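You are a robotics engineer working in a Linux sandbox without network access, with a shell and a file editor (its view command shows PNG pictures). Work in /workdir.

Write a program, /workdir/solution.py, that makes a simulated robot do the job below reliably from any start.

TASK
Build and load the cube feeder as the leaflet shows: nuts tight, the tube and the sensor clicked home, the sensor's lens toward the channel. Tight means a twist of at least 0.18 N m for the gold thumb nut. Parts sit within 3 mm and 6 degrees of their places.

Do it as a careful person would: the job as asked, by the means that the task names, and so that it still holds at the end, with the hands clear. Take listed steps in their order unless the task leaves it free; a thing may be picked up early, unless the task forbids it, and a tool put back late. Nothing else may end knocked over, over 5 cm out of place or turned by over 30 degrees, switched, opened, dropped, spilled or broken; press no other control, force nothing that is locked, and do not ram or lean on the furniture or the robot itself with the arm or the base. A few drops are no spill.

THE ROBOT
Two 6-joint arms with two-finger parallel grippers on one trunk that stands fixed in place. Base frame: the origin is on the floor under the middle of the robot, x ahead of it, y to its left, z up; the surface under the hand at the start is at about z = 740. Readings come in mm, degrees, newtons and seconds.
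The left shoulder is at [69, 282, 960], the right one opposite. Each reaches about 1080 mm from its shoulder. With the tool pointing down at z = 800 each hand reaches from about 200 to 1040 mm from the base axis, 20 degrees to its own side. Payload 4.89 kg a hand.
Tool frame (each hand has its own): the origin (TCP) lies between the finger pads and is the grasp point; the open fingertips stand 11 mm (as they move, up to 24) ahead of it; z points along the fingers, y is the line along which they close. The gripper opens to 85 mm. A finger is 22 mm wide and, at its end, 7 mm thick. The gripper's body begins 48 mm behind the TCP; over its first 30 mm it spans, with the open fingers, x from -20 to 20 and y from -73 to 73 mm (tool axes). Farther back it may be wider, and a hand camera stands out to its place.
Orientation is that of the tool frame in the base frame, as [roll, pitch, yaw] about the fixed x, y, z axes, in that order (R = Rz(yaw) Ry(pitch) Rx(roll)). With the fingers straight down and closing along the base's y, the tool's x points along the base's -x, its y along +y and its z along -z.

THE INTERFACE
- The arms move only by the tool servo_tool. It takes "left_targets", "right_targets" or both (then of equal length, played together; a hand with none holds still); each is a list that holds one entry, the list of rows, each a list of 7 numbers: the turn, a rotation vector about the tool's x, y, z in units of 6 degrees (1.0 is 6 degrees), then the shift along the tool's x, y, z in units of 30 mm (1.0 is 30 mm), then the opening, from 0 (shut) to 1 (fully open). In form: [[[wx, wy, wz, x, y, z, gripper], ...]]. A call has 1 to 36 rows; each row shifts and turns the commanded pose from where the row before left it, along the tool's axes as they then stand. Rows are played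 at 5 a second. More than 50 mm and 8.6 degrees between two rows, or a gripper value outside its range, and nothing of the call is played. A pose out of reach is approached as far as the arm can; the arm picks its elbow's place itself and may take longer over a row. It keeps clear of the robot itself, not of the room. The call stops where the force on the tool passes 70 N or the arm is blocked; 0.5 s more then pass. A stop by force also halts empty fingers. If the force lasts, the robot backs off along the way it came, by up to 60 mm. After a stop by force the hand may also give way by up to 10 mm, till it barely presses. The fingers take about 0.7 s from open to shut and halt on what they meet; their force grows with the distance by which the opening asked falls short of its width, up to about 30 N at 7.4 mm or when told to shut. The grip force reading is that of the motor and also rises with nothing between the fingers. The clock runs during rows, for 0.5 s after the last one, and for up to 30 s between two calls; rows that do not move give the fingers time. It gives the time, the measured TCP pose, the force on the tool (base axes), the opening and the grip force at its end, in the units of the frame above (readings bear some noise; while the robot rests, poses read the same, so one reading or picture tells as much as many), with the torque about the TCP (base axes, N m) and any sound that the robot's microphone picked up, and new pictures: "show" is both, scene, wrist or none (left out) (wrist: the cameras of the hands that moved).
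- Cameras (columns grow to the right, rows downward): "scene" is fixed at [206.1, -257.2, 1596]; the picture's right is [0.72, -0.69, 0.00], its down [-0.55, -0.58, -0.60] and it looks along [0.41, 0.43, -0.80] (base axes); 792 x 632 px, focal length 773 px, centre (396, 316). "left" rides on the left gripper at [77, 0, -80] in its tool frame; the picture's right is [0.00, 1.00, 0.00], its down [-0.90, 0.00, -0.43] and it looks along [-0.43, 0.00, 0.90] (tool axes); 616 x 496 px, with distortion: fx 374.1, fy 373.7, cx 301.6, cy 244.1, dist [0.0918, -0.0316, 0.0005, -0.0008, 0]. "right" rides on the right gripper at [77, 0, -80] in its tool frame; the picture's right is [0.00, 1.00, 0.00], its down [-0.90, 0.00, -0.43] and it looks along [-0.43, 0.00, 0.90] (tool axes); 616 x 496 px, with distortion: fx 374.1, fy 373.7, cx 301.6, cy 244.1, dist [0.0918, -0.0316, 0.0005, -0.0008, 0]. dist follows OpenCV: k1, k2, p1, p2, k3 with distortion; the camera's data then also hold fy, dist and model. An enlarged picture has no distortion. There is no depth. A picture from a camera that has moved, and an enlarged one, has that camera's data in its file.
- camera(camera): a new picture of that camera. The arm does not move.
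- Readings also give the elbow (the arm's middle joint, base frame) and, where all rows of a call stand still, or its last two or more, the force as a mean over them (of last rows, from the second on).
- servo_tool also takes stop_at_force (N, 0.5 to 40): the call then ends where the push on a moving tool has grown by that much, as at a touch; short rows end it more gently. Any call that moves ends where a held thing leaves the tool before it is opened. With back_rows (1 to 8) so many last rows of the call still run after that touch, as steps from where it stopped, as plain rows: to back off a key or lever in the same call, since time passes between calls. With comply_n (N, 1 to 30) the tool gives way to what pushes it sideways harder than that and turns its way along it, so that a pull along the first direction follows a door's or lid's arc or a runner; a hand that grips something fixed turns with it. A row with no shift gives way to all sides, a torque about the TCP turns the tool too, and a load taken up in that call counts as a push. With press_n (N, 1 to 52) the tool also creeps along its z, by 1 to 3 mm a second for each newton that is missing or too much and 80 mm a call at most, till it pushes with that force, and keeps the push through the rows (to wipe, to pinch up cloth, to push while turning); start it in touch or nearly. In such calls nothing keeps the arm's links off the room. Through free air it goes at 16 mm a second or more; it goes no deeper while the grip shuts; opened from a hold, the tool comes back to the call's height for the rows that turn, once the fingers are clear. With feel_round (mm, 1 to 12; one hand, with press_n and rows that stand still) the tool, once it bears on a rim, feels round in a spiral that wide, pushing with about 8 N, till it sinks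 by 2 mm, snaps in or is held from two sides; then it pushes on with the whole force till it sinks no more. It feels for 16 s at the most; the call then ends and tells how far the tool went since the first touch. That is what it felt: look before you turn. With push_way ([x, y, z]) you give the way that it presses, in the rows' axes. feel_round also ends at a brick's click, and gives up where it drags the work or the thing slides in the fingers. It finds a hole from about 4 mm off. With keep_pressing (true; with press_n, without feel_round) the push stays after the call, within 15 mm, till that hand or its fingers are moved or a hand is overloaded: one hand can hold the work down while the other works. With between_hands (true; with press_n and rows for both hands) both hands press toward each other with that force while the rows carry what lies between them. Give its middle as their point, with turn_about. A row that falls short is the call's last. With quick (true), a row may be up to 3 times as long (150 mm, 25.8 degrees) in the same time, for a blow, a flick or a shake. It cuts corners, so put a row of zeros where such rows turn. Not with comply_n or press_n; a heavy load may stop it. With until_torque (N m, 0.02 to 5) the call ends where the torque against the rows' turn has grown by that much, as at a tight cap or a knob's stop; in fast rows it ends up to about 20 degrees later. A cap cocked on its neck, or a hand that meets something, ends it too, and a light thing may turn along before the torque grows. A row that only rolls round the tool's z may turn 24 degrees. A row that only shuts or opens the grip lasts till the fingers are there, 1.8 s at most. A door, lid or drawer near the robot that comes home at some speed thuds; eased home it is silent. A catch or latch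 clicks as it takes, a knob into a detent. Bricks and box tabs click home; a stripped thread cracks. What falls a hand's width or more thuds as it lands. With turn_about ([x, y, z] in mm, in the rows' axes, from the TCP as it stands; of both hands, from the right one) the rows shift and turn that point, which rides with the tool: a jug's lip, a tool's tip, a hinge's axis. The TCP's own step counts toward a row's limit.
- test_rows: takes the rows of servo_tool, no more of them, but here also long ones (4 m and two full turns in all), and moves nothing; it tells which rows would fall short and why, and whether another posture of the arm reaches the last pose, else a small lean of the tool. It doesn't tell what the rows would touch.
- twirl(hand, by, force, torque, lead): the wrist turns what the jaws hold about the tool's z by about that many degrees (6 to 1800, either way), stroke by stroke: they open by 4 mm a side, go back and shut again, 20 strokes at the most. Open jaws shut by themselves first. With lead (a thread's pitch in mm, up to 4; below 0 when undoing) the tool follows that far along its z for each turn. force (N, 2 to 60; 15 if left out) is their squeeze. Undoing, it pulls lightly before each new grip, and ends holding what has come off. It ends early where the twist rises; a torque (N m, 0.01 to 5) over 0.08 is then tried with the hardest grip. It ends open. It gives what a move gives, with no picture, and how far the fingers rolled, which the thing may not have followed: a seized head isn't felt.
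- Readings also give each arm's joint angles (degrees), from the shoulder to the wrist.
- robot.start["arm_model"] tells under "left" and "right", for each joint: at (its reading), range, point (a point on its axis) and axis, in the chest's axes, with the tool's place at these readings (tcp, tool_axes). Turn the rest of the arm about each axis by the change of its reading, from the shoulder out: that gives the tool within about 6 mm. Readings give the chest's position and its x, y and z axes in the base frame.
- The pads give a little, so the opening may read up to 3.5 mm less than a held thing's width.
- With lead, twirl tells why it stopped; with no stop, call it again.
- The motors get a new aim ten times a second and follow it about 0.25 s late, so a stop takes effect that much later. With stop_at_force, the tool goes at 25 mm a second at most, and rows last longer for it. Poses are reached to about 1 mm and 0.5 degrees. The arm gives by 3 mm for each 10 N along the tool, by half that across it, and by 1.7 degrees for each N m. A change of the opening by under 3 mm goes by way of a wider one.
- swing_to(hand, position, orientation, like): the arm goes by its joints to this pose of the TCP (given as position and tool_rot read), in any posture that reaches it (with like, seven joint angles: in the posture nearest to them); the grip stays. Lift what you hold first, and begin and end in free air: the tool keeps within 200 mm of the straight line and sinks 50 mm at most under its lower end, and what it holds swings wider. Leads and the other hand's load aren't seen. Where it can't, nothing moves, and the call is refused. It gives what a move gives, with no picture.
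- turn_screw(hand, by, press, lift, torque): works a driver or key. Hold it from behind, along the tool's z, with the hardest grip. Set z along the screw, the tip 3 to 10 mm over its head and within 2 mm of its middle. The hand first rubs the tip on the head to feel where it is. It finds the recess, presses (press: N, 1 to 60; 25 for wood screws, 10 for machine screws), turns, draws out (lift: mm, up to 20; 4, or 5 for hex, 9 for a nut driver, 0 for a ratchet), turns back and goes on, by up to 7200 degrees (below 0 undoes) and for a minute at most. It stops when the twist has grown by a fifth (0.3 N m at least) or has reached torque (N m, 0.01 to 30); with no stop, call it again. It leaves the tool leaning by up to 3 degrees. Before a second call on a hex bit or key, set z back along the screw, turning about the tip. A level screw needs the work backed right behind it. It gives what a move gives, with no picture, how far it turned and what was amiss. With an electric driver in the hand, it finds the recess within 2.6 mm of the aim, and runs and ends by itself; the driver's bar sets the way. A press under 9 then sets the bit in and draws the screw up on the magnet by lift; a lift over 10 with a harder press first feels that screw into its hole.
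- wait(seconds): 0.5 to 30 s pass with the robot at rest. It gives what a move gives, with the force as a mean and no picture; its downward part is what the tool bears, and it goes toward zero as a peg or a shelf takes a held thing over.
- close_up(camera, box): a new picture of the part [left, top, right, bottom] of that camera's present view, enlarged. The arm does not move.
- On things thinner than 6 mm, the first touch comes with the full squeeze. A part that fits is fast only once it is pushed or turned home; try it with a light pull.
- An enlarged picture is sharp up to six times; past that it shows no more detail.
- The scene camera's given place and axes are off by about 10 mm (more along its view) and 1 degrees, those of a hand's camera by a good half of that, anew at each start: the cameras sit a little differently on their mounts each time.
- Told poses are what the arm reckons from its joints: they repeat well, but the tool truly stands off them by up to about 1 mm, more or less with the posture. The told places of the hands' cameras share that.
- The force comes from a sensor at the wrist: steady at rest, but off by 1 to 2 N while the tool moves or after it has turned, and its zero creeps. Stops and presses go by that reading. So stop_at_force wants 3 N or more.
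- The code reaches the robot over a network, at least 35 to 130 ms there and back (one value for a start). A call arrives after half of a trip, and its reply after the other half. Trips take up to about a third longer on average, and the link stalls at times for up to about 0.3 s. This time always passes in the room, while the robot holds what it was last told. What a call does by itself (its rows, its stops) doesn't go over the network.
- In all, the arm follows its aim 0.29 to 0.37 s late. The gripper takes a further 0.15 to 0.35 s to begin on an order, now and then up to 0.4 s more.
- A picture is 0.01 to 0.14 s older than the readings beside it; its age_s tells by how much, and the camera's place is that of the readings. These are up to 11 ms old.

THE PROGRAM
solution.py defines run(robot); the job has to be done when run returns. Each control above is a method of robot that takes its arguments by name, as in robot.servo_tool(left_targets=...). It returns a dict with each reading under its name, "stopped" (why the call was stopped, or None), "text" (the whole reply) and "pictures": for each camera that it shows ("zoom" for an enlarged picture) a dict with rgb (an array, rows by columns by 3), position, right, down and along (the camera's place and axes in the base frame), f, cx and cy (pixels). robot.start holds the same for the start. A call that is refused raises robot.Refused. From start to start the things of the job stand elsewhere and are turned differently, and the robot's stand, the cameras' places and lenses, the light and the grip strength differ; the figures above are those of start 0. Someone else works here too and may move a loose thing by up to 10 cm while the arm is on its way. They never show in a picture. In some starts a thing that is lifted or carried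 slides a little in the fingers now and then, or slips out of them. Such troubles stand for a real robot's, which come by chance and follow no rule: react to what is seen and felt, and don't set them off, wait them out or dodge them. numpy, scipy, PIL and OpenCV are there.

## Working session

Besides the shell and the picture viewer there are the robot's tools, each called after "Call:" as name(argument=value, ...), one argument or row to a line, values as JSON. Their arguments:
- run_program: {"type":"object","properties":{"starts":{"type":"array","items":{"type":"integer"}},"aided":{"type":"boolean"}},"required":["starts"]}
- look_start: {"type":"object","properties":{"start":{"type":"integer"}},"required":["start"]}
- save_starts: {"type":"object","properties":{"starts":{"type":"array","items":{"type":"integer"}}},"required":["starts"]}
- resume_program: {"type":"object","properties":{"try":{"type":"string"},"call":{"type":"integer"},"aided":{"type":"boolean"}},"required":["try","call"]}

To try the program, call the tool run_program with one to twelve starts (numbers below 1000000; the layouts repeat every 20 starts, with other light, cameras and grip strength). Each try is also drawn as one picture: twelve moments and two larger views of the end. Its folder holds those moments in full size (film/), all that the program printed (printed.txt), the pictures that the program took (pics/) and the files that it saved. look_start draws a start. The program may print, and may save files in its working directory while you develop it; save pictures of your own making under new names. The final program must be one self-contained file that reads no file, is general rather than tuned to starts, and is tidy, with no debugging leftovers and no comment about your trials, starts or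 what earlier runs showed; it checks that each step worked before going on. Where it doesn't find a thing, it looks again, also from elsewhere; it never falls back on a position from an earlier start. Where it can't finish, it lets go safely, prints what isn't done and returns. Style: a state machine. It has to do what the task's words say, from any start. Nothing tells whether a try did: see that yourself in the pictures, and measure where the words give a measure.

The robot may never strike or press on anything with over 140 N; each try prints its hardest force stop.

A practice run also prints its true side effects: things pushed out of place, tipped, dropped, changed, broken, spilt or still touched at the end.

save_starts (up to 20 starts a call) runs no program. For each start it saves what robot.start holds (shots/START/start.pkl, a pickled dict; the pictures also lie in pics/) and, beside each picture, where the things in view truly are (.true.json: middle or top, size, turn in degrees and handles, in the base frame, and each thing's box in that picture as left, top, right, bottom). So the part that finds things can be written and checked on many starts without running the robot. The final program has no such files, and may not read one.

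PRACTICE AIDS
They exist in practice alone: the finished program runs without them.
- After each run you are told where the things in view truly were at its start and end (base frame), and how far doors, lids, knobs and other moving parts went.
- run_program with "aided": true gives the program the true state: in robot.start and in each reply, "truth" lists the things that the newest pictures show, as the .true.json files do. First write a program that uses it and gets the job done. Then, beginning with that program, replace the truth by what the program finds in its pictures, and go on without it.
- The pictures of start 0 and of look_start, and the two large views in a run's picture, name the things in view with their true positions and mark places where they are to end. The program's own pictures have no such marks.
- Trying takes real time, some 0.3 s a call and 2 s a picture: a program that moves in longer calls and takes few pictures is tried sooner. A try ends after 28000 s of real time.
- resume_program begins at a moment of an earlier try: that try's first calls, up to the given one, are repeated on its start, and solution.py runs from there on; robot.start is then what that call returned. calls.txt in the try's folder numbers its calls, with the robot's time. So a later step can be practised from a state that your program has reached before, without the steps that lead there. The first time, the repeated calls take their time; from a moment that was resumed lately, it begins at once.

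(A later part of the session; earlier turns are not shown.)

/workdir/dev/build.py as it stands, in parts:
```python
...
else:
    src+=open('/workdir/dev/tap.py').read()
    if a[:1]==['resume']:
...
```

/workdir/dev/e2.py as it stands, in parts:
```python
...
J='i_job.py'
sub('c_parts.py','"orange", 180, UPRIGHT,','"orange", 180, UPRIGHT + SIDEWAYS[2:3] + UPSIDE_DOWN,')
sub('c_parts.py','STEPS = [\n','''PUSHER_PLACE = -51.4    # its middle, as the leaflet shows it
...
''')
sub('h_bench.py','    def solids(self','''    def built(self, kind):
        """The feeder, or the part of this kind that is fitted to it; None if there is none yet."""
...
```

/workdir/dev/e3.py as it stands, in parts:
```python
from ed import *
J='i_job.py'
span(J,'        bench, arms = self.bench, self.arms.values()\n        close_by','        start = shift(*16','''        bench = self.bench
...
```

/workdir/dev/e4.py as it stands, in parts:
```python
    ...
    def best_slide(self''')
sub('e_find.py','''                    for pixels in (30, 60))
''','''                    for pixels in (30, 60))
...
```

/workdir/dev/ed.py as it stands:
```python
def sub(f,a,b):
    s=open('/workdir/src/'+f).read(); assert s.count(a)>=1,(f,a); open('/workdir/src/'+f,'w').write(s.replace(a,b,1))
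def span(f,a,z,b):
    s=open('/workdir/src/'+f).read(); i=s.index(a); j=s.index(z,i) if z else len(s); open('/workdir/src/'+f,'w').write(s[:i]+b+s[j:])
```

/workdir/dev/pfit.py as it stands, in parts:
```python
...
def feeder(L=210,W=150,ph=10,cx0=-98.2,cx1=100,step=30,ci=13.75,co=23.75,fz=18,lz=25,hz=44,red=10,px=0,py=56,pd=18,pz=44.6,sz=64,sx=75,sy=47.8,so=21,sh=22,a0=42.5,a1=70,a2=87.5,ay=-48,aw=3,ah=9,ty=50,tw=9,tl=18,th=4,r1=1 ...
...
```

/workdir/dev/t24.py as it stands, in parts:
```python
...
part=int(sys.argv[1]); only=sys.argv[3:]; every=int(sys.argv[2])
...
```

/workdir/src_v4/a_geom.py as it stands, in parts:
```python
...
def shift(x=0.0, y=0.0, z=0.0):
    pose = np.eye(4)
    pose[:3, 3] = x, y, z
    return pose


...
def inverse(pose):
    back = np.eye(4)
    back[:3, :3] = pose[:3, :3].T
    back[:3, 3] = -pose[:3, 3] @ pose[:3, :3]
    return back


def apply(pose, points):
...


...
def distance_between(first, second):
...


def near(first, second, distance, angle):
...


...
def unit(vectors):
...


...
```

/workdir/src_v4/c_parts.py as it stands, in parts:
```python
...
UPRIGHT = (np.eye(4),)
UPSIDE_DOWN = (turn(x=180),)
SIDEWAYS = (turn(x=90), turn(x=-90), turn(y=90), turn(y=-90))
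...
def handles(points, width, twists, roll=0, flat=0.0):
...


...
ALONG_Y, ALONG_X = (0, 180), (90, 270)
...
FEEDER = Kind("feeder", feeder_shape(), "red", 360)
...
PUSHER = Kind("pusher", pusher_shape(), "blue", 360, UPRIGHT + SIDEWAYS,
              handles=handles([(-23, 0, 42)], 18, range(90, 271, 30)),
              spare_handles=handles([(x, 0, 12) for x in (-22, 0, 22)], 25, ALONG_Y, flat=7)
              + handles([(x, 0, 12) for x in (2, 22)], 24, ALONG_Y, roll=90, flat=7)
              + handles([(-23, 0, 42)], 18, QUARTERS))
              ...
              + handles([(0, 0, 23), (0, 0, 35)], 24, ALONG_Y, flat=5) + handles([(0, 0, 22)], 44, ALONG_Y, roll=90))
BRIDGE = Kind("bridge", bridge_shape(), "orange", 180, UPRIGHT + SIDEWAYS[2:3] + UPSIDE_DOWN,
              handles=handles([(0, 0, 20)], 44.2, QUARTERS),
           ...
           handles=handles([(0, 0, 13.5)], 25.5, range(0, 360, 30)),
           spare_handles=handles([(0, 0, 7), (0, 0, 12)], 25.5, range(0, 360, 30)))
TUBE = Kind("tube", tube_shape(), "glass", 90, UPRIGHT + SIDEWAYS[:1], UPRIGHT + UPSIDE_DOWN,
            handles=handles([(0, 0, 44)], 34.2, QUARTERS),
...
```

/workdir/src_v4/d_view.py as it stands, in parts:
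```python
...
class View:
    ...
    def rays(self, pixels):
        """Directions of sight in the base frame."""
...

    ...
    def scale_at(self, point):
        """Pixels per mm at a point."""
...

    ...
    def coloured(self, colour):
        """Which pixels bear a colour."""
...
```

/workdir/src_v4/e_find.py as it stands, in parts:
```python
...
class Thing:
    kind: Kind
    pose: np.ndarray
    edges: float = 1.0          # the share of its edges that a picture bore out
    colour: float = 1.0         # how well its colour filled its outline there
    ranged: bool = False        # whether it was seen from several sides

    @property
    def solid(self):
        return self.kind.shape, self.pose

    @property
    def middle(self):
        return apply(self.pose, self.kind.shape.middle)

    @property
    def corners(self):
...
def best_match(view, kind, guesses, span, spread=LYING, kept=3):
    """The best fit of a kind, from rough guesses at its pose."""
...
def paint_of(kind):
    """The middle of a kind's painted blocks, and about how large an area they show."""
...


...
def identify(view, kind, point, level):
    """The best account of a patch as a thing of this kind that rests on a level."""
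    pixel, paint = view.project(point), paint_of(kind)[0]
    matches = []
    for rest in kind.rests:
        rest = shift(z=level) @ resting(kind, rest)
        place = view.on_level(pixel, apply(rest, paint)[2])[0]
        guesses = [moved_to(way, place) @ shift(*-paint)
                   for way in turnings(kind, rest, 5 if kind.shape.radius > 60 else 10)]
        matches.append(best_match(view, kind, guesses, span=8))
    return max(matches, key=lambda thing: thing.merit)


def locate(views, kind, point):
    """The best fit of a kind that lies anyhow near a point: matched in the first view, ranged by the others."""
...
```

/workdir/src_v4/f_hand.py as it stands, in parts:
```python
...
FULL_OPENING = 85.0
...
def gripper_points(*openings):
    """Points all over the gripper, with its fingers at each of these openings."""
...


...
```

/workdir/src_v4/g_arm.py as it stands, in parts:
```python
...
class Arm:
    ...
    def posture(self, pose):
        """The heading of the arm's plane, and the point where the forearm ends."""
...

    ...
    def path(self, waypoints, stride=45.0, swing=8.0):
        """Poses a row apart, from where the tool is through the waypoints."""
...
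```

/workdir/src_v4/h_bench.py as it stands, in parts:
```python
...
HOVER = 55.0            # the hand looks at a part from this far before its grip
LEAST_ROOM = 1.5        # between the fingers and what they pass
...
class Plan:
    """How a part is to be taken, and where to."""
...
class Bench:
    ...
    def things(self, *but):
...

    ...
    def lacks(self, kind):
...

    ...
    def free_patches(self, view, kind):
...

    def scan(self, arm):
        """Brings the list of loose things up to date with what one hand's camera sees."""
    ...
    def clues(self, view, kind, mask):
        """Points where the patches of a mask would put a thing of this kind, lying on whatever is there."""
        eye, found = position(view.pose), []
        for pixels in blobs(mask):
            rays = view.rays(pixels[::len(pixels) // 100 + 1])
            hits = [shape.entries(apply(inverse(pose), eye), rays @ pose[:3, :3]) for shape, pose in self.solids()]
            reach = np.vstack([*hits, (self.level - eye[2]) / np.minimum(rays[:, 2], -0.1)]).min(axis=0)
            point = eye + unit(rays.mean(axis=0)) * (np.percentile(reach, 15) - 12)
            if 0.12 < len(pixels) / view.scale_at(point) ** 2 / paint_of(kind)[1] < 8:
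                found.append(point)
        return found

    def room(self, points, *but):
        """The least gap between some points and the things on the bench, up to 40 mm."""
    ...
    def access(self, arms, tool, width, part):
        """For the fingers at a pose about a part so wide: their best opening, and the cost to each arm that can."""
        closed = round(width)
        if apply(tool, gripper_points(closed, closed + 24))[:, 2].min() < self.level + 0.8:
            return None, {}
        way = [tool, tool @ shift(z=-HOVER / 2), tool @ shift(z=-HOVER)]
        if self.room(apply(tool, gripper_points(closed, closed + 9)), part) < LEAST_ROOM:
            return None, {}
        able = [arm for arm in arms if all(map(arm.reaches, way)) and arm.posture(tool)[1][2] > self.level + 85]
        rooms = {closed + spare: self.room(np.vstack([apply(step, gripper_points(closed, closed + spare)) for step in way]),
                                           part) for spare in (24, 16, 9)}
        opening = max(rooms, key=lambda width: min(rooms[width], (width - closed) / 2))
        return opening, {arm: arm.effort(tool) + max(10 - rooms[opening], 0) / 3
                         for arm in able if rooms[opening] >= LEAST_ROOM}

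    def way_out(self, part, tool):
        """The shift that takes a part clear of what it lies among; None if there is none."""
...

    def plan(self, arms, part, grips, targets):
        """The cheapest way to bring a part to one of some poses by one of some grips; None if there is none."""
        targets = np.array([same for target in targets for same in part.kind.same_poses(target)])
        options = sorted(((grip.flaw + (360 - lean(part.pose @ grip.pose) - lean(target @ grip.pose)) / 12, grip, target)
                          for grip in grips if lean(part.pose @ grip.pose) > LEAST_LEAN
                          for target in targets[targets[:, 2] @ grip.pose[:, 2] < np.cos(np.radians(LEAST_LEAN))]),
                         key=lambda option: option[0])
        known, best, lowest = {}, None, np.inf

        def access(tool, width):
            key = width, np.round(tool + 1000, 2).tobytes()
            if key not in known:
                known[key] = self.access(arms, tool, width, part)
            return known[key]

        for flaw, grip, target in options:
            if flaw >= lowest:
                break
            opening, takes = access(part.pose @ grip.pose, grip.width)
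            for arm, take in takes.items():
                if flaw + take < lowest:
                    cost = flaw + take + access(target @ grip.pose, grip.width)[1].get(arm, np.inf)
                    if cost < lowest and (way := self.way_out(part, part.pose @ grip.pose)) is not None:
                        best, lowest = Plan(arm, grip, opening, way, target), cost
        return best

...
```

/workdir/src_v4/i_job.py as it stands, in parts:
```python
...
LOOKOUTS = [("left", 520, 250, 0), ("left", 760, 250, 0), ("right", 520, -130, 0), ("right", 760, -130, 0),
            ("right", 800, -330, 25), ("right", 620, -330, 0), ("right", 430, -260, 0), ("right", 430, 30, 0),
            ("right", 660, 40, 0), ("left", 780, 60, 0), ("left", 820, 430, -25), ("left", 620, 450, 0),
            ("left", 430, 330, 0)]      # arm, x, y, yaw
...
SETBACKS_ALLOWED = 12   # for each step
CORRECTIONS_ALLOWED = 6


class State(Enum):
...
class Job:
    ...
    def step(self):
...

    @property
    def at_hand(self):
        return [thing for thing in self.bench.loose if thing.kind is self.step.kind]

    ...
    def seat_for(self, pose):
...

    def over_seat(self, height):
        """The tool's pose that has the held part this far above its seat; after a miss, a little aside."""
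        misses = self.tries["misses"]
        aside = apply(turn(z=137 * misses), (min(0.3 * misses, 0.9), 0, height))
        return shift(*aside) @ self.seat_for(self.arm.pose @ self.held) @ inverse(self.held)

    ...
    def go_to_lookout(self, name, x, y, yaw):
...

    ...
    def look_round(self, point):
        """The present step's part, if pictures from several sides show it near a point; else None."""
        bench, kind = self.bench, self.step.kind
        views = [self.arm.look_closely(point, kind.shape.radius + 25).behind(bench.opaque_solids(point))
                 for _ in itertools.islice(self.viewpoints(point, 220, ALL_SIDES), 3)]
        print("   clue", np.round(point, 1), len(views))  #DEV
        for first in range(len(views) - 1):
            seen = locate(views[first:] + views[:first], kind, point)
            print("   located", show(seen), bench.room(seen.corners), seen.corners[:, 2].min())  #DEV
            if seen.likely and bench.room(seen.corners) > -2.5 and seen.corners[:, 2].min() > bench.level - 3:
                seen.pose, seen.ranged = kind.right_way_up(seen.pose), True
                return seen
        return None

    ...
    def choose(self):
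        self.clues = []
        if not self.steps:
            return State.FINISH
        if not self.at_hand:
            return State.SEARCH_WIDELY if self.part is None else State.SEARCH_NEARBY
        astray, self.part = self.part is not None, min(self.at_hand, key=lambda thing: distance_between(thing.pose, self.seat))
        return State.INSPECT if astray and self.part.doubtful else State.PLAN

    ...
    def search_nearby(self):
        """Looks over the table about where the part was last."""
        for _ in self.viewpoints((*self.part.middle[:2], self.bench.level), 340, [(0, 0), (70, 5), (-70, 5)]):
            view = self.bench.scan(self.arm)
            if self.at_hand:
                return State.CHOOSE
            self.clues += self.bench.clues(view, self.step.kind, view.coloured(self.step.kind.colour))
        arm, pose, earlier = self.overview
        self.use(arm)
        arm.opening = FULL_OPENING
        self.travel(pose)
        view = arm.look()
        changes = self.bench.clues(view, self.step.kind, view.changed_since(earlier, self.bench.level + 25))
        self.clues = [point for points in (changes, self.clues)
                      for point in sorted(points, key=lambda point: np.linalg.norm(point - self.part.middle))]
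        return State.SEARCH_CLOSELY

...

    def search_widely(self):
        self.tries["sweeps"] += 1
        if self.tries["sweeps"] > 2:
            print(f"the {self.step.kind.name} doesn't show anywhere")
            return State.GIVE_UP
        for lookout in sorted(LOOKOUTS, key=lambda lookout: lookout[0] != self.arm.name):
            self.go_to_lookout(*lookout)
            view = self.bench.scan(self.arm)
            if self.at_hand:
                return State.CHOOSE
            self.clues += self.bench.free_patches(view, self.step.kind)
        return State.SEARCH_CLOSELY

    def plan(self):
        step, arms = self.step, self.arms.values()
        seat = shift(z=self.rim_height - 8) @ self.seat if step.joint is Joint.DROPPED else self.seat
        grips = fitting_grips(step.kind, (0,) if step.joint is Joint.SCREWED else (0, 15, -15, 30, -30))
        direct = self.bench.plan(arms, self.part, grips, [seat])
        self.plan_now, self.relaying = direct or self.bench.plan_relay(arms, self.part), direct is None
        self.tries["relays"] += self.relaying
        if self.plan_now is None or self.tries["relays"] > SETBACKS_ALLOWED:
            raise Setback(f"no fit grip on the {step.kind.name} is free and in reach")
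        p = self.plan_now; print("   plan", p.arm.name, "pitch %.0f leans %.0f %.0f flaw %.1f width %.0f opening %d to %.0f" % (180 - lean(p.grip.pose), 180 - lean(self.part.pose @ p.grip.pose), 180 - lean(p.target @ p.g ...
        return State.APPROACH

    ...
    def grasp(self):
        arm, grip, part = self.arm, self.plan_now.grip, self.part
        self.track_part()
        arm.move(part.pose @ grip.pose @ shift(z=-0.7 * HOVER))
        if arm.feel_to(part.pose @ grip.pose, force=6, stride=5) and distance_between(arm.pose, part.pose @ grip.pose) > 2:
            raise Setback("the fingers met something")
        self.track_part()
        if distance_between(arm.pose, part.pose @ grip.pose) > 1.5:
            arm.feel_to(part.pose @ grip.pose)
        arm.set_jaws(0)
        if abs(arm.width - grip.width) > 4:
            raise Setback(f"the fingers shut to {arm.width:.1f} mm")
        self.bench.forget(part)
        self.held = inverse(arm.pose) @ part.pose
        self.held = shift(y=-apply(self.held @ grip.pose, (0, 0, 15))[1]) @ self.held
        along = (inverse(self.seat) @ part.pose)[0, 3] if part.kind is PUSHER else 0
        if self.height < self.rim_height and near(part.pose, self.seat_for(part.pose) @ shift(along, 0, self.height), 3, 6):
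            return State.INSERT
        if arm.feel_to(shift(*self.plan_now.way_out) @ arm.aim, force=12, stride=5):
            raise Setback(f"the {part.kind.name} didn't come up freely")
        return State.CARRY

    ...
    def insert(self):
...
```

```bash
cd /workdir; cat > /tmp/e1.py <<'EOF'
import sys; sys.path.insert(0,'/workdir/dev')
from ed import *
span('h_bench.py','        closed = round(width)\n','        opening = max(rooms','''        closed = round(width)
        openings = [min(closed + spare, int(FULL_OPENING)) for spare in (24, 16, 9)]
        if apply(tool, gripper_points(closed, openings[0]))[:, 2].min() < self.level + 0.8:
            return None, {}
        way = [tool, tool @ shift(z=-HOVER / 2), tool @ shift(z=-HOVER)]
        if self.room(apply(tool, gripper_points(closed, openings[-1])), part) < LEAST_ROOM:
            return None, {}
        able = [arm for arm in arms if all(map(arm.reaches, way)) and arm.posture(tool)[1][2] > self.level + 85]
        rooms = {opening: self.room(np.vstack([apply(step, gripper_points(closed, opening)) for step in way]), part)
                 for opening in openings}
''')
sub('h_bench.py','''    def plan(self, arms, part, grips, targets):
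''','''    def plan(self, arms, part, grips, targets, lifted=True):
''')
sub('h_bench.py','''                    if cost < lowest and (way := self.way_out(part, part.pose @ grip.pose)) is not None:
                        best, lowest = Plan(arm, grip, opening, way, target), cost
''','''                    if cost < lowest:
                        way = self.way_out(part, part.pose @ grip.pose) if lifted else np.zeros(3)
                        if way is not None:
                            best, lowest = Plan(arm, grip, opening, way, target), cost
''')
sub('h_bench.py','''            point = eye + unit(rays.mean(axis=0)) * (np.percentile(reach, 15) - 12)
            if 0.12 < len(pixels) / view.scale_at(point) ** 2 / paint_of(kind)[1] < 8:
''','''            point = eye + unit(rays.mean(axis=0)) * (np.percentile(reach, 15) - min(0.55 * kind.shape.radius, 20))
            known = any(np.linalg.norm(thing.middle - point) < 1.4 * kind.shape.radius
                        for thing in self.things() if thing.kind is kind)
            if 0.12 < len(pixels) / view.scale_at(point) ** 2 / paint_of(kind)[1] < 8 and not known:
''')
sub('i_job.py','''    def over_seat(self, height):''','''    def within_rim(self, pose):
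        """Whether the part at this pose has entered its seat already, and need only be slid home."""
        own = inverse(self.seat_for(pose)) @ pose
        along, height = own[0, 3] if self.step.kind is PUSHER else 0, own[2, 3]
        return height < self.rim_height and near(own, shift(along, 0, height), 3, 6)

    def over_seat(self, height):''')
span('i_job.py','        along = (inverse(self.seat) @ part.pose)[0, 3] if part.kind is PUSHER else 0\n','            return State.INSERT','        if self.within_rim(part.pose):\n')
sub('i_job.py','direct = self.bench.plan(arms, self.part, grips, [seat])','direct = self.bench.plan(arms, self.part, grips, [seat], lifted=not self.within_rim(self.part.pose))')
sub('i_job.py','''        if not self.at_hand:
            return State.SEARCH_WIDELY if self.part is None else State.SEARCH_NEARBY
        astray, self.part = self.part is not None, min(self.at_hand, key=lambda thing: distance_between(thing.pose, self.seat))
''','''        if self.missing and self.tries["sweeps"] < SWEEPS_ALLOWED:
            return State.SEARCH_WIDELY if self.part is None else State.SEARCH_NEARBY
        at_hand = [thing for thing in self.bench.loose if thing.kind is self.step.kind]
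        if not at_hand:
            print(f"the {self.step.kind.name} doesn't show anywhere")
            return State.GIVE_UP
        astray = self.part is not None
        self.part = min(at_hand, key=lambda thing: distance_between(thing.pose, self.seat))
''')
span('i_job.py','    def at_hand(self):','    @property\n    def base','''    def missing(self):
        return self.bench.lacks(self.step.kind)

''')
sub('i_job.py','''            if self.at_hand:
                return State.CHOOSE
            self.clues += self.bench.clues(view, self.step.kind, view.coloured(self.step.kind.colour))''','''            if not self.missing:
                return State.CHOOSE
            self.clues += self.bench.clues(view, self.step.kind, view.coloured(self.step.kind.colour))''')
span('i_job.py','    def search_widely(self):','    def plan(self):','''    def search_widely(self):
        bench, kind = self.bench, self.step.kind
        if self.tries["sweeps"] == SWEEPS_ALLOWED:
            return State.CHOOSE
        self.tries["sweeps"] += 1
        on_table, on_feeder = [], []
        for lookout in sorted(LOOKOUTS, key=lambda lookout: lookout[0] != self.arm.name):
            self.go_to_lookout(*lookout)
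            view = bench.scan(self.arm)
            if not self.missing:
                self.tries["sweeps"] -= 1
                return State.CHOOSE
            on_table += bench.free_patches(view, kind)
            on_feeder += [point for point in bench.clues(view, kind, view.coloured(kind.colour))
                          if np.linalg.norm(point - bench.feeder.middle) < FEEDER.shape.radius]
        self.clues += on_table + on_feeder
        return State.SEARCH_CLOSELY

''')
sub('i_job.py','CORRECTIONS_ALLOWED = 6\n','CORRECTIONS_ALLOWED = 6\nSWEEPS_ALLOWED = 2      # fruitless searches of the whole table\n')
sub('i_job.py','''        for first in range(len(views) - 1):
            seen = locate(views[first:] + views[:first], kind, point)
''','''        for first, rise in itertools.product(range(len(views) - 1), (0, 14, -14)):
            seen = locate(views[first:] + views[:first], kind, point + (0, 0, rise))
''')
sub('c_parts.py','"orange", 180, UPRIGHT + SIDEWAYS[2:3] + UPSIDE_DOWN','"orange", 180, UPRIGHT + SIDEWAYS[::2] + UPSIDE_DOWN')
sub('c_parts.py','''spare_handles=handles([(0, 0, 7), (0, 0, 12)], 25.5, range(0, 360, 30)))''','''spare_handles=handles([(0, 0, 7), (0, 0, 12)], 25.5, range(0, 360, 30))
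           + handles([(0, 0, 1.5)], 14, range(0, 360, 30)) + handles([(0, 0, 7.5)], 15, ALONG_Y, roll=90, flat=5))''')
sub('e_find.py','matches.append(best_match(view, kind, guesses, span=8))','matches.append(best_match(view, kind, guesses, span=max(8, min(kind.shape.radius / 5, 15))))')
EOF
python /tmp/e1.py && python dev/build.py && grep -n "at_hand" src/*.py; cat dev/rl.py; cd dev; (python t24.py 0 1 nut bridge & python t24.py 1 1 nut bridge; wait) ; python t24b.py
```

```text
2123 lines
src/i_job.py:343:        at_hand = [thing for thing in self.bench.loose if thing.kind is self.step.kind]
src/i_job.py:344:        if not at_hand:
src/i_job.py:348:        self.part = min(at_hand, key=lambda thing: distance_between(thing.pose, self.seat))
from core import *
exec(open('/workdir/dev/tap.py').read())
class Run:
    def __init__(s,name):
        s.dir=glob.glob(f'/workdir/runs/{name}')[0]; s.L=pickle.load(open(s.dir+'/log.pkl','rb')); s.name=os.path.basename(s.dir)
        s.calls={c[0]:c for c in s.L['calls']}
    def job(s,n):
        """the job as of the last state entered before call n, with the readings before call n"""
        class R: Refused=KeyError
        R.start=dict(s.L['start']); R.start['pictures']={k:{**p,'rgb':np.zeros(p['rgb'],np.uint8)} for k,p in R.start['pictures'].items()}
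        j=Job(R); st=[x for x in s.L['states'] if x[0]<n][-1]; thaw(j,st[2]); j.state=st[1]
        last=[c[3] for c in s.L['calls'] if c[0]<n and 'left_position' in c[3]]
        for a in j.arms.values(): a.reply=last[-1] if last else R.start
        return j
    def picture(s,n):
        k,p=next(iter(s.calls[n][3]['pictures'].items()))
        files=sorted((f for f in glob.glob(s.dir+'/pics/*.png')),key=lambda f:int(os.path.basename(f).split('_')[0]))
        order=[m for m,c in s.calls.items() if c[3]['pictures']]
        f=files[len(files)-len(order)+order.index(n)]
        return {**p,'rgb':np.array(Image.open(f))[...,:3]}
    def view(s,n):
        j=s.job(n); p=s.picture(n); a=j.arms[s.calls[n][2]['camera']]
        return j,a.view_of(p,told_pose(p))
    def pics(s,state=None):
        out=[]
        for n,c in s.calls.items():
            if c[1] in('camera','close_up'):
                st=[x for x in s.L['states'] if x[0]<n][-1]
                if state is None or st[1] in state.split(): out.append(n)
        return out
bridge 112 {'seat': 106, '90 0 seat': 5, '180 90 0 seat': 1} time mean 0.2 max 3.2
     
nut 210 {'180 90 0 seat': 22, '90 0 seat': 80, '0 seat': 64, 'seat': 30, 'NONE': 14} time mean 3.4 max 8.4
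     0/194 [ 45 -37 18] L0; 0/206 [65 87 7] L0; 0/342 [43 38 18] L0; 0/347 [34 1 25] L179; 0/462 [-47 -55 23] L89; 1/54 [-51 -38 18] L0; 1/192 [ 35 176 13] L89; 1/193 [28 41 23] L89; 1/197 [ 48 -43 18] L179; 1/199 [-48 88 13] L89; 1/208 [32 38 21] L41; 1/325 [54 6 27] L9; 1/329 [43 -5 26] L8; 1/343 [38 54 23] L89
```

Call:
run_program(
  starts=[20,21,22,23,32,33,34,35,36,37,38,39],
  aided=true,
)

```text
start 20: the program ran to its end; ended at 1084 s after 425 calls; force stops 0; side effects: none; picture: runs/024_start20/film.png
truly, at the start (base frame, mm): blue pusher middle [532.0, 277.0, 765.0], turned -168.0 degrees; orange bridge middle [774.0, 337.0, 751.0], turned 29.0 degrees; purple cube middle [716.0, -4.0, 752.0], turned -70.0 degrees; white cube middle [839.0, 123.0, 752.0], turned 33.0 degrees; pink cube middle [673.0, -59.0, 752.0], turned 73.0 degrees; steel weight middle [470.0, 130.0, 762.0], turned 9.0 degrees; gold thumb nut middle [807.0, 219.0, 747.0], turned -107.0 degrees; gold thumb nut middle [500.0, 17.0, 747.0], turned 39.0 degrees; magazine tube middle [638.0, -249.0, 771.0], turned 133.0 degrees; green sensor middle [679.0, 438.0, 762.0], turned -127.0 degrees; sensor stand middle [665.0, 505.0, 748.0], turned -90.0 degrees
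truly, at the end (base frame, mm): blue pusher middle [696.0, 210.0, 783.0], turned -90.0 degrees; orange bridge middle [694.0, 160.0, 796.0], turned 90.0 degrees; purple cube middle [695.0, 160.0, 770.0], turned -92.0 degrees; white cube middle [695.0, 161.0, 795.0], turned 1.0 degrees; pink cube middle [693.0, 161.0, 820.0], turned 90.0 degrees; steel weight middle [694.0, 161.0, 855.0], turned -1.0 degrees; gold thumb nut middle [639.0, 160.0, 800.0], turned -132.0 degrees; gold thumb nut middle [751.0, 160.0, 800.0], turned 43.0 degrees; magazine tube middle [694.0, 160.0, 824.0], turned 90.0 degrees; green sensor middle [743.0, 85.0, 772.0], turned -90.0 degrees; sensor stand middle [665.0, 505.0, 748.0], turned -90.0 degrees; scrap tray middle [715.0, 700.0, 751.0], turned -93.0 degrees
done 10 real 841 s {'servo_tool': 328, 'camera': 48, 'close_up': 101, 'twirl': 261}
CALIBRATE: the feeder shows in too few pictures x1; CALIBRATE: the pictures of the feeder disagree x3; GRASP: the tube is no longer where it was x1

start 21: the program ran to its end; ended at 916 s after 339 calls; force stops 0; side effects: none; picture: runs/024_start21/film.png
truly, at the start (base frame, mm): blue pusher middle [531.0, 445.0, 765.0], turned -162.0 degrees; orange bridge middle [818.0, 446.0, 751.0], turned -1.0 degrees; purple cube middle [840.0, -289.0, 752.0], turned 151.0 degrees; white cube middle [709.0, -154.0, 752.0], turned -33.0 degrees; pink cube middle [645.0, -251.0, 752.0], turned 28.0 degrees; steel weight middle [739.0, -224.0, 762.0], turned 125.0 degrees; gold thumb nut middle [694.0, -55.0, 747.0], turned 118.0 degrees; gold thumb nut middle [540.0, -64.0, 747.0], turned -121.0 degrees; magazine tube middle [854.0, -141.0, 771.0], turned -139.0 degrees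; green sensor middle [601.0, 54.0, 762.0], turned -16.0 degrees; sensor stand middle [715.0, 455.0, 748.0], turned -90.0 degrees; feeder leaflet middle [1011.0, 114.0, 873.0], turned -90.0 degrees
truly, at the end (base frame, mm): blue pusher middle [745.0, 160.0, 783.0], turned -90.0 degrees; orange bridge middle [745.0, 110.0, 796.0], turned -90.0 degrees; purple cube middle [746.0, 110.0, 770.0], turned -180.0 degrees; white cube middle [744.0, 111.0, 795.0], turned 3.0 degrees; pink cube middle [743.0, 110.0, 820.0], turned 0.0 degrees; steel weight middle [746.0, 111.0, 855.0], turned -180.0 degrees; gold thumb nut middle [689.0, 110.0, 800.0], turned 65.0 degrees; gold thumb nut middle [801.0, 110.0, 800.0], turned -121.0 degrees; magazine tube middle [745.0, 110.0, 824.0], turned -180.0 degrees; green sensor middle [793.0, 35.0, 772.0], turned -90.0 degrees; sensor stand middle [715.0, 455.0, 748.0], turned -90.0 degrees
done 10 real 710 s {'servo_tool': 257, 'camera': 46, 'close_up': 70, 'twirl': 243}

start 22: the program ran to its end; ended at 1254 s after 494 calls; force stops 0; side effects: none; picture: runs/024_start22/film.png
truly, at the start (base frame, mm): blue pusher middle [898.0, -27.0, 765.0], turned -93.0 degrees; orange bridge middle [699.0, 200.0, 751.0], turned -97.0 degrees; purple cube middle [662.0, -23.0, 752.0], turned 2.0 degrees; white cube middle [925.0, 121.0, 752.0], turned -154.0 degrees; pink cube middle [525.0, -196.0, 752.0], turned -120.0 degrees; steel weight middle [836.0, -158.0, 762.0], turned 53.0 degrees; gold thumb nut middle [911.0, -280.0, 747.0], turned 49.0 degrees; gold thumb nut middle [704.0, -283.0, 747.0], turned 81.0 degrees; magazine tube middle [769.0, -353.0, 771.0], turned 87.0 degrees; green sensor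 middle [971.0, 314.0, 762.0], turned 28.0 degrees
truly, at the end (base frame, mm): blue pusher middle [796.0, 60.0, 783.0], turned -90.0 degrees; orange bridge middle [795.0, 10.0, 796.0], turned -90.0 degrees; purple cube middle [795.0, 8.0, 770.0], turned -2.0 degrees; white cube middle [795.0, 11.0, 795.0], turned -180.0 degrees; pink cube middle [796.0, 9.0, 820.0], turned -90.0 degrees; steel weight middle [795.0, 9.0, 855.0], turned 90.0 degrees; gold thumb nut middle [851.0, 10.0, 800.0], turned 57.0 degrees; gold thumb nut middle [739.0, 10.0, 800.0], turned 70.0 degrees; magazine tube middle [795.0, 10.0, 824.0], turned 91.0 degrees; green sensor middle [843.0, -65.0, 772.0], turned -90.0 degrees; black thumb nut middle [675.0, 695.0, 747.0], turned 90.0 degrees; sensor stand middle [765.0, 355.0, 748.0], turned -90.0 degrees
done 11 real 951 s {'servo_tool': 393, 'camera': 65, 'close_up': 96, 'twirl': 247}
CARRY: the fingers are empty x2; VERIFY: the nut is not at its seat x1; GRASP: the fingers are empty x1

start 23: the program ran to its end; ended at 973 s after 380 calls; force stops 0; side effects: none; picture: runs/024_start23/film.png
truly, at the start (base frame, mm): blue pusher middle [807.0, 298.0, 765.0], turned 46.0 degrees; orange bridge middle [680.0, 338.0, 751.0], turned -56.0 degrees; purple cube middle [820.0, -14.0, 752.0], turned 63.0 degrees; white cube middle [818.0, 201.0, 752.0], turned 153.0 degrees; pink cube middle [947.0, -284.0, 752.0], turned -56.0 degrees; steel weight middle [839.0, 52.0, 762.0], turned 147.0 degrees; gold thumb nut middle [695.0, -202.0, 747.0], turned -52.0 degrees; gold thumb nut middle [889.0, -175.0, 747.0], turned 57.0 degrees; magazine tube middle [536.0, 68.0, 771.0], turned 173.0 degrees; green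 sensor middle [518.0, 133.0, 762.0], turned -141.0 degrees; sensor stand middle [665.0, 455.0, 748.0], turned -90.0 degrees; feeder leaflet middle [974.0, 110.0, 873.0], turned -90.0 degrees
truly, at the end (base frame, mm): blue pusher middle [695.0, 160.0, 783.0], turned -91.0 degrees; orange bridge middle [695.0, 110.0, 796.0], turned -90.0 degrees; purple cube middle [695.0, 110.0, 770.0], turned 90.0 degrees; white cube middle [694.0, 109.0, 795.0], turned -179.0 degrees; pink cube middle [694.0, 111.0, 820.0], turned -88.0 degrees; steel weight middle [694.0, 109.0, 855.0], turned 180.0 degrees; gold thumb nut middle [639.0, 110.0, 800.0], turned -46.0 degrees; gold thumb nut middle [751.0, 110.0, 800.0], turned 58.0 degrees; magazine tube middle [695.0, 110.0, 824.0], turned -180.0 degrees; green sensor middle [743.0, 35.0, 772.0], turned -89.0 degrees; sensor stand middle [665.0, 455.0, 748.0], turned -90.0 degrees; scrap tray middle [715.0, 650.0, 751.0], turned -93.0 degrees
done 12 real 778 s {'servo_tool': 288, 'camera': 55, 'close_up': 81, 'twirl': 262}
GRASP: the bridge is no longer where it was x1

start 32: the program ran to its end; ended at 923 s after 331 calls; force stops 0; side effects: none; picture: runs/024_start32/film.png
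truly, at the start (base frame, mm): blue pusher middle [510.0, 319.0, 765.0], turned 131.0 degrees; orange bridge middle [524.0, 176.0, 751.0], turned 50.0 degrees; purple cube middle [818.0, 35.0, 752.0], turned -49.0 degrees; white cube middle [583.0, -240.0, 752.0], turned 35.0 degrees; pink cube middle [598.0, -160.0, 752.0], turned 144.0 degrees; steel weight middle [553.0, -9.0, 762.0], turned 169.0 degrees; gold thumb nut middle [738.0, -251.0, 747.0], turned 77.0 degrees; gold thumb nut middle [659.0, -142.0, 747.0], turned 32.0 degrees; magazine tube middle [739.0, -362.0, 771.0], turned -88.0 degrees; green sensor middle [623.0, 260.0, 762.0], turned -169.0 degrees; sensor stand middle [665.0, 355.0, 748.0], turned -90.0 degrees
truly, at the end (base frame, mm): blue pusher middle [695.0, 61.0, 783.0], turned -90.0 degrees; orange bridge middle [695.0, 10.0, 796.0], turned 90.0 degrees; purple cube middle [695.0, 9.0, 770.0], turned -90.0 degrees; white cube middle [695.0, 11.0, 795.0], turned 0.0 degrees; pink cube middle [696.0, 9.0, 820.0], turned 179.0 degrees; steel weight middle [696.0, 10.0, 855.0], turned 179.0 degrees; gold thumb nut middle [751.0, 10.0, 800.0], turned 86.0 degrees; gold thumb nut middle [639.0, 10.0, 800.0], turned 39.0 degrees; magazine tube middle [695.0, 10.0, 824.0], turned -90.0 degrees; green sensor middle [743.0, -65.0, 772.0], turned -90.0 degrees; sensor stand middle [665.0, 355.0, 748.0], turned -90.0 degrees; black thumb nut middle [575.0, 695.0, 747.0], turned 90.0 degrees; scrap tray middle [715.0, 550.0, 751.0], turned -93.0 degrees
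done 10 real 729 s {'servo_tool': 257, 'camera': 51, 'close_up': 76, 'twirl': 256}

start 33: the program ran to its end; ended at 1023 s after 394 calls; force stops 0; side effects: none; picture: runs/024_start33/film.png
truly, at the start (base frame, mm): blue pusher middle [527.0, 433.0, 765.0], turned -121.0 degrees; orange bridge middle [824.0, 451.0, 751.0], turned -177.0 degrees; purple cube middle [627.0, 114.0, 752.0], turned -142.0 degrees; white cube middle [595.0, 212.0, 752.0], turned -168.0 degrees; pink cube middle [526.0, 83.0, 752.0], turned 53.0 degrees; steel weight middle [636.0, -109.0, 762.0], turned 13.0 degrees; gold thumb nut middle [752.0, -281.0, 747.0], turned -44.0 degrees; gold thumb nut middle [793.0, -69.0, 747.0], turned -124.0 degrees; magazine tube middle [733.0, -223.0, 771.0], turned -68.0 degrees; green sensor middle [634.0, 494.0, 762.0], turned -120.0 degrees; sensor stand middle [715.0, 505.0, 748.0], turned -90.0 degrees
truly, at the end (base frame, mm): blue pusher middle [745.0, 211.0, 783.0], turned -90.0 degrees; orange bridge middle [745.0, 160.0, 796.0], turned 90.0 degrees; purple cube middle [744.0, 158.0, 770.0], turned 180.0 degrees; white cube middle [746.0, 160.0, 795.0], turned -180.0 degrees; pink cube middle [746.0, 161.0, 820.0], turned 92.0 degrees; steel weight middle [745.0, 160.0, 855.0], turned 0.0 degrees; gold thumb nut middle [801.0, 160.0, 800.0], turned 51.0 degrees; gold thumb nut middle [689.0, 160.0, 800.0], turned -125.0 degrees; magazine tube middle [745.0, 160.0, 824.0], turned -89.0 degrees; sensor stand middle [715.0, 505.0, 748.0], turned -90.0 degrees
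done 11 real 803 s {'servo_tool': 306, 'camera': 54, 'close_up': 78, 'twirl': 261}

start 34: the program ran to its end; ended at 912 s after 349 calls; force stops 0; side effects: none; picture: runs/024_start34/film.png
truly, at the start (base frame, mm): blue pusher middle [659.0, 233.0, 765.0], turned -117.0 degrees; orange bridge middle [451.0, 153.0, 751.0], turned -162.0 degrees; purple cube middle [708.0, -273.0, 752.0], turned 125.0 degrees; white cube middle [788.0, -311.0, 752.0], turned 121.0 degrees; pink cube middle [596.0, -334.0, 752.0], turned 56.0 degrees; steel weight middle [506.0, -24.0, 762.0], turned 25.0 degrees; gold thumb nut middle [564.0, -182.0, 747.0], turned 51.0 degrees; gold thumb nut middle [666.0, -181.0, 747.0], turned 12.0 degrees; magazine tube middle [519.0, -110.0, 771.0], turned 126.0 degrees; green sensor middle [598.0, 166.0, 762.0], turned 97.0 degrees; sensor stand middle [615.0, 355.0, 748.0], turned -90.0 degrees; feeder leaflet middle [908.0, 1.0, 873.0], turned -93.0 degrees
truly, at the end (base frame, mm): blue pusher middle [645.0, 60.0, 783.0], turned -90.0 degrees; orange bridge middle [645.0, 10.0, 796.0], turned -90.0 degrees; purple cube middle [644.0, 10.0, 770.0], turned 89.0 degrees; white cube middle [644.0, 10.0, 795.0], turned 90.0 degrees; pink cube middle [644.0, 11.0, 820.0], turned 90.0 degrees; steel weight middle [644.0, 10.0, 855.0], turned 0.0 degrees; gold thumb nut middle [589.0, 10.0, 800.0], turned 24.0 degrees; gold thumb nut middle [701.0, 10.0, 800.0], turned 14.0 degrees; magazine tube middle [645.0, 10.0, 824.0], turned -180.0 degrees; green sensor middle [693.0, -65.0, 772.0], turned -90.0 degrees; sensor stand middle [615.0, 355.0, 748.0], turned -90.0 degrees; scrap tray middle [665.0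, 550.0, 751.0], turned -93.0 degrees; black thumb nut middle [525.0, 695.0, 747.0], turned 90.0 degrees
done 10 real 763 s {'servo_tool': 275, 'camera': 50, 'close_up': 73, 'twirl': 270}

start 35: the program ran to its end; ended at 549 s after 268 calls; force stops 0; side effects: none; picture: runs/024_start35/film.png
truly, at the start (base frame, mm): blue pusher middle [504.0, 129.0, 765.0], turned -158.0 degrees; orange bridge middle [820.0, 312.0, 751.0], turned -171.0 degrees; purple cube middle [717.0, -181.0, 752.0], turned -39.0 degrees; white cube middle [593.0, 100.0, 752.0], turned -26.0 degrees; pink cube middle [855.0, 58.0, 752.0], turned -159.0 degrees; steel weight middle [901.0, -279.0, 762.0], turned 179.0 degrees; gold thumb nut middle [873.0, -59.0, 747.0], turned -169.0 degrees; gold thumb nut middle [611.0, -24.0, 747.0], turned 161.0 degrees; magazine tube middle [589.0, -89.0, 771.0], turned 72.0 degrees; green sensor middle [550.0, 257.0, 762.0], turned 100.0 degrees; sensor stand middle [715.0, 455.0, 748.0], turned -90.0 degrees
truly, at the end (base frame, mm): orange bridge middle [820.0, 312.0, 751.0], turned -171.0 degrees; purple cube middle [717.0, -181.0, 752.0], turned -39.0 degrees; white cube middle [593.0, 100.0, 752.0], turned -26.0 degrees; pink cube middle [855.0, 58.0, 752.0], turned -159.0 degrees; steel weight middle [901.0, -279.0, 762.0], turned 179.0 degrees; gold thumb nut middle [873.0, -59.0, 747.0], turned -169.0 degrees; green sensor middle [550.0, 257.0, 762.0], turned 100.0 degrees; sensor stand middle [715.0, 455.0, 748.0], turned -90.0 degrees
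done 0 real 423 s {'servo_tool': 230, 'camera': 4, 'close_up': 105}
CALIBRATE: the feeder shows in too few pictures x5; CALIBRATE: the pictures of the feeder disagree x8; not done: pusher in the channel; sensor clicked into its socket; bridg x1

start 36: the program ran to its end; ended at 862 s after 325 calls; force stops 0; side effects: none; picture: runs/024_start36/film.png
truly, at the start (base frame, mm): blue pusher middle [593.0, 144.0, 765.0], turned -91.0 degrees; orange bridge middle [836.0, 376.0, 751.0], turned 81.0 degrees; purple cube middle [719.0, -84.0, 752.0], turned -119.0 degrees; white cube middle [508.0, -28.0, 752.0], turned -126.0 degrees; pink cube middle [633.0, -24.0, 752.0], turned -52.0 degrees; steel weight middle [862.0, -11.0, 762.0], turned 141.0 degrees; gold thumb nut middle [869.0, 188.0, 747.0], turned 112.0 degrees; gold thumb nut middle [880.0, 54.0, 747.0], turned -40.0 degrees; magazine tube middle [593.0, 46.0, 771.0], turned 73.0 degrees; green sensor middle [662.0, 254.0, 762.0], turned 59.0 degrees; sensor stand middle [715.0, 455.0, 748.0], turned -90.0 degrees
truly, at the end (base frame, mm): blue pusher middle [745.0, 161.0, 783.0], turned -90.0 degrees; orange bridge middle [745.0, 110.0, 796.0], turned 90.0 degrees; purple cube middle [745.0, 109.0, 770.0], turned -86.0 degrees; white cube middle [745.0, 109.0, 795.0], turned -90.0 degrees; pink cube middle [745.0, 110.0, 820.0], turned 0.0 degrees; steel weight middle [745.0, 112.0, 855.0], turned -180.0 degrees; gold thumb nut middle [689.0, 110.0, 800.0], turned 35.0 degrees; gold thumb nut middle [801.0, 110.0, 800.0], turned -4.0 degrees; magazine tube middle [745.0, 110.0, 824.0], turned 90.0 degrees; green sensor middle [793.0, 35.0, 772.0], turned -90.0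 degrees; sensor stand middle [715.0, 455.0, 748.0], turned -90.0 degrees
done 10 real 705 s {'servo_tool': 240, 'camera': 49, 'close_up': 69, 'twirl': 263}

start 37: the program ran to its end; ended at 1028 s after 420 calls; force stops 0; side effects: none; picture: runs/024_start37/film.png
truly, at the start (base frame, mm): blue pusher middle [592.0, 271.0, 765.0], turned -147.0 degrees; orange bridge middle [836.0, 368.0, 751.0], turned 33.0 degrees; purple cube middle [744.0, -328.0, 752.0], turned 171.0 degrees; white cube middle [474.0, 78.0, 752.0], turned -108.0 degrees; pink cube middle [646.0, -165.0, 752.0], turned 153.0 degrees; steel weight middle [565.0, -159.0, 762.0], turned -144.0 degrees; gold thumb nut middle [505.0, -182.0, 747.0], turned 118.0 degrees; gold thumb nut middle [680.0, -244.0, 747.0], turned -102.0 degrees; magazine tube middle [612.0, -101.0, 771.0], turned 135.0 degrees; green sensor middle [666.0, 243.0, 762.0], turned 133.0 degrees; feeder leaflet middle [865.0, -35.0, 873.0], turned -86.0 degrees
truly, at the end (base frame, mm): blue pusher middle [645.0, 110.0, 783.0], turned -90.0 degrees; orange bridge middle [645.0, 60.0, 796.0], turned 90.0 degrees; purple cube middle [645.0, 61.0, 770.0], turned -179.0 degrees; white cube middle [644.0, 60.0, 795.0], turned -89.0 degrees; pink cube middle [645.0, 61.0, 820.0], turned -178.0 degrees; steel weight middle [645.0, 60.0, 855.0], turned -90.0 degrees; gold thumb nut middle [589.0, 60.0, 800.0], turned 109.0 degrees; gold thumb nut middle [701.0, 60.0, 800.0], turned -95.0 degrees; magazine tube middle [645.0, 60.0, 824.0], turned -180.0 degrees; green sensor middle [693.0, -15.0, 772.0], turned -90.0 degrees; sensor stand middle [615.0, 405.0, 748.0], turned -90.0 degrees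; scrap tray middle [665.0, 600.0, 751.0], turned -93.0 degrees; black thumb nut middle [525.0, 745.0, 747.0], turned 90.0 degrees
done 12 real 785 s {'servo_tool': 309, 'camera': 54, 'close_up': 88, 'twirl': 242}
CALIBRATE: the pictures of the feeder disagree x1; GRASP: the pusher is no longer where it was x1

start 38: the program ran to its end; ended at 909 s after 329 calls; force stops 0; side effects: none; picture: runs/024_start38/film.png
truly, at the start (base frame, mm): blue pusher middle [538.0, 264.0, 765.0], turned 56.0 degrees; orange bridge middle [722.0, 299.0, 751.0], turned 112.0 degrees; purple cube middle [555.0, 35.0, 752.0], turned -82.0 degrees; white cube middle [507.0, -130.0, 752.0], turned -95.0 degrees; pink cube middle [530.0, -201.0, 752.0], turned 49.0 degrees; steel weight middle [652.0, -105.0, 762.0], turned -153.0 degrees; gold thumb nut middle [598.0, -238.0, 747.0], turned 53.0 degrees; gold thumb nut middle [747.0, -142.0, 747.0], turned 140.0 degrees; magazine tube middle [791.0, -237.0, 771.0], turned 15.0 degrees; green sensor middle [781.0, 400.0, 762.0], turned 165.0 degrees; sensor stand middle [615.0, 405.0, 748.0], turned -90.0 degrees
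truly, at the end (base frame, mm): orange bridge middle [644.0, 60.0, 796.0], turned 90.0 degrees; purple cube middle [644.0, 58.0, 770.0], turned -90.0 degrees; white cube middle [645.0, 61.0, 795.0], turned -90.0 degrees; pink cube middle [644.0, 60.0, 820.0], turned 90.0 degrees; steel weight middle [645.0, 60.0, 855.0], turned 179.0 degrees; gold thumb nut middle [701.0, 60.0, 800.0], turned 60.0 degrees; gold thumb nut middle [589.0, 60.0, 800.0], turned 148.0 degrees; magazine tube middle [644.0, 60.0, 824.0], turned 0.0 degrees; sensor stand middle [615.0, 405.0, 748.0], turned -90.0 degrees; scrap tray middle [665.0, 600.0, 751.0], turned -93.0 degrees; black thumb nut middle [525.0, 745.0, 747.0], turned 90.0 degrees
done 10 real 738 s {'servo_tool': 262, 'camera': 49, 'close_up': 69, 'twirl': 280}

start 39: the program ran to its end; ended at 935 s after 337 calls; force stops 0; side effects: none; picture: runs/024_start39/film.png
truly, at the start (base frame, mm): blue pusher middle [502.0, 305.0, 765.0], turned 151.0 degrees; orange bridge middle [879.0, 303.0, 751.0], turned 95.0 degrees; purple cube middle [540.0, 60.0, 752.0], turned -84.0 degrees; white cube middle [652.0, -234.0, 752.0], turned 67.0 degrees; pink cube middle [645.0, -52.0, 752.0], turned -104.0 degrees; steel weight middle [751.0, -17.0, 762.0], turned -52.0 degrees; gold thumb nut middle [760.0, 98.0, 747.0], turned -155.0 degrees; gold thumb nut middle [746.0, -302.0, 747.0], turned 17.0 degrees; magazine tube middle [506.0, -189.0, 771.0], turned -89.0 degrees; green sensor middle [519.0, 232.0, 762.0], turned -23.0 degrees; sensor stand middle [615.0, 455.0, 748.0], turned -90.0 degrees; feeder leaflet middle [891.0, -29.0, 873.0], turned -91.0 degrees
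truly, at the end (base frame, mm): blue pusher middle [645.0, 160.0, 783.0], turned -90.0 degrees; orange bridge middle [645.0, 110.0, 796.0], turned 90.0 degrees; purple cube middle [646.0, 111.0, 770.0], turned -91.0 degrees; white cube middle [646.0, 110.0, 795.0], turned 90.0 degrees; pink cube middle [646.0, 110.0, 820.0], turned -91.0 degrees; steel weight middle [646.0, 110.0, 855.0], turned 1.0 degrees; gold thumb nut middle [589.0, 110.0, 800.0], turned 169.0 degrees; gold thumb nut middle [701.0, 110.0, 800.0], turned 23.0 degrees; magazine tube middle [645.0, 110.0, 824.0], turned -90.0 degrees; sensor stand middle [615.0, 455.0, 748.0], turned -90.0 degrees; scrap tray middle [665.0, 650.0, 751.0], turned -93.0 degrees; black thumb nut middle [525.0, 795.0, 747.0], turned 90.0 degrees
done 10 real 769 s {'servo_tool': 278, 'camera': 52, 'close_up': 75, 'twirl': 280}
```

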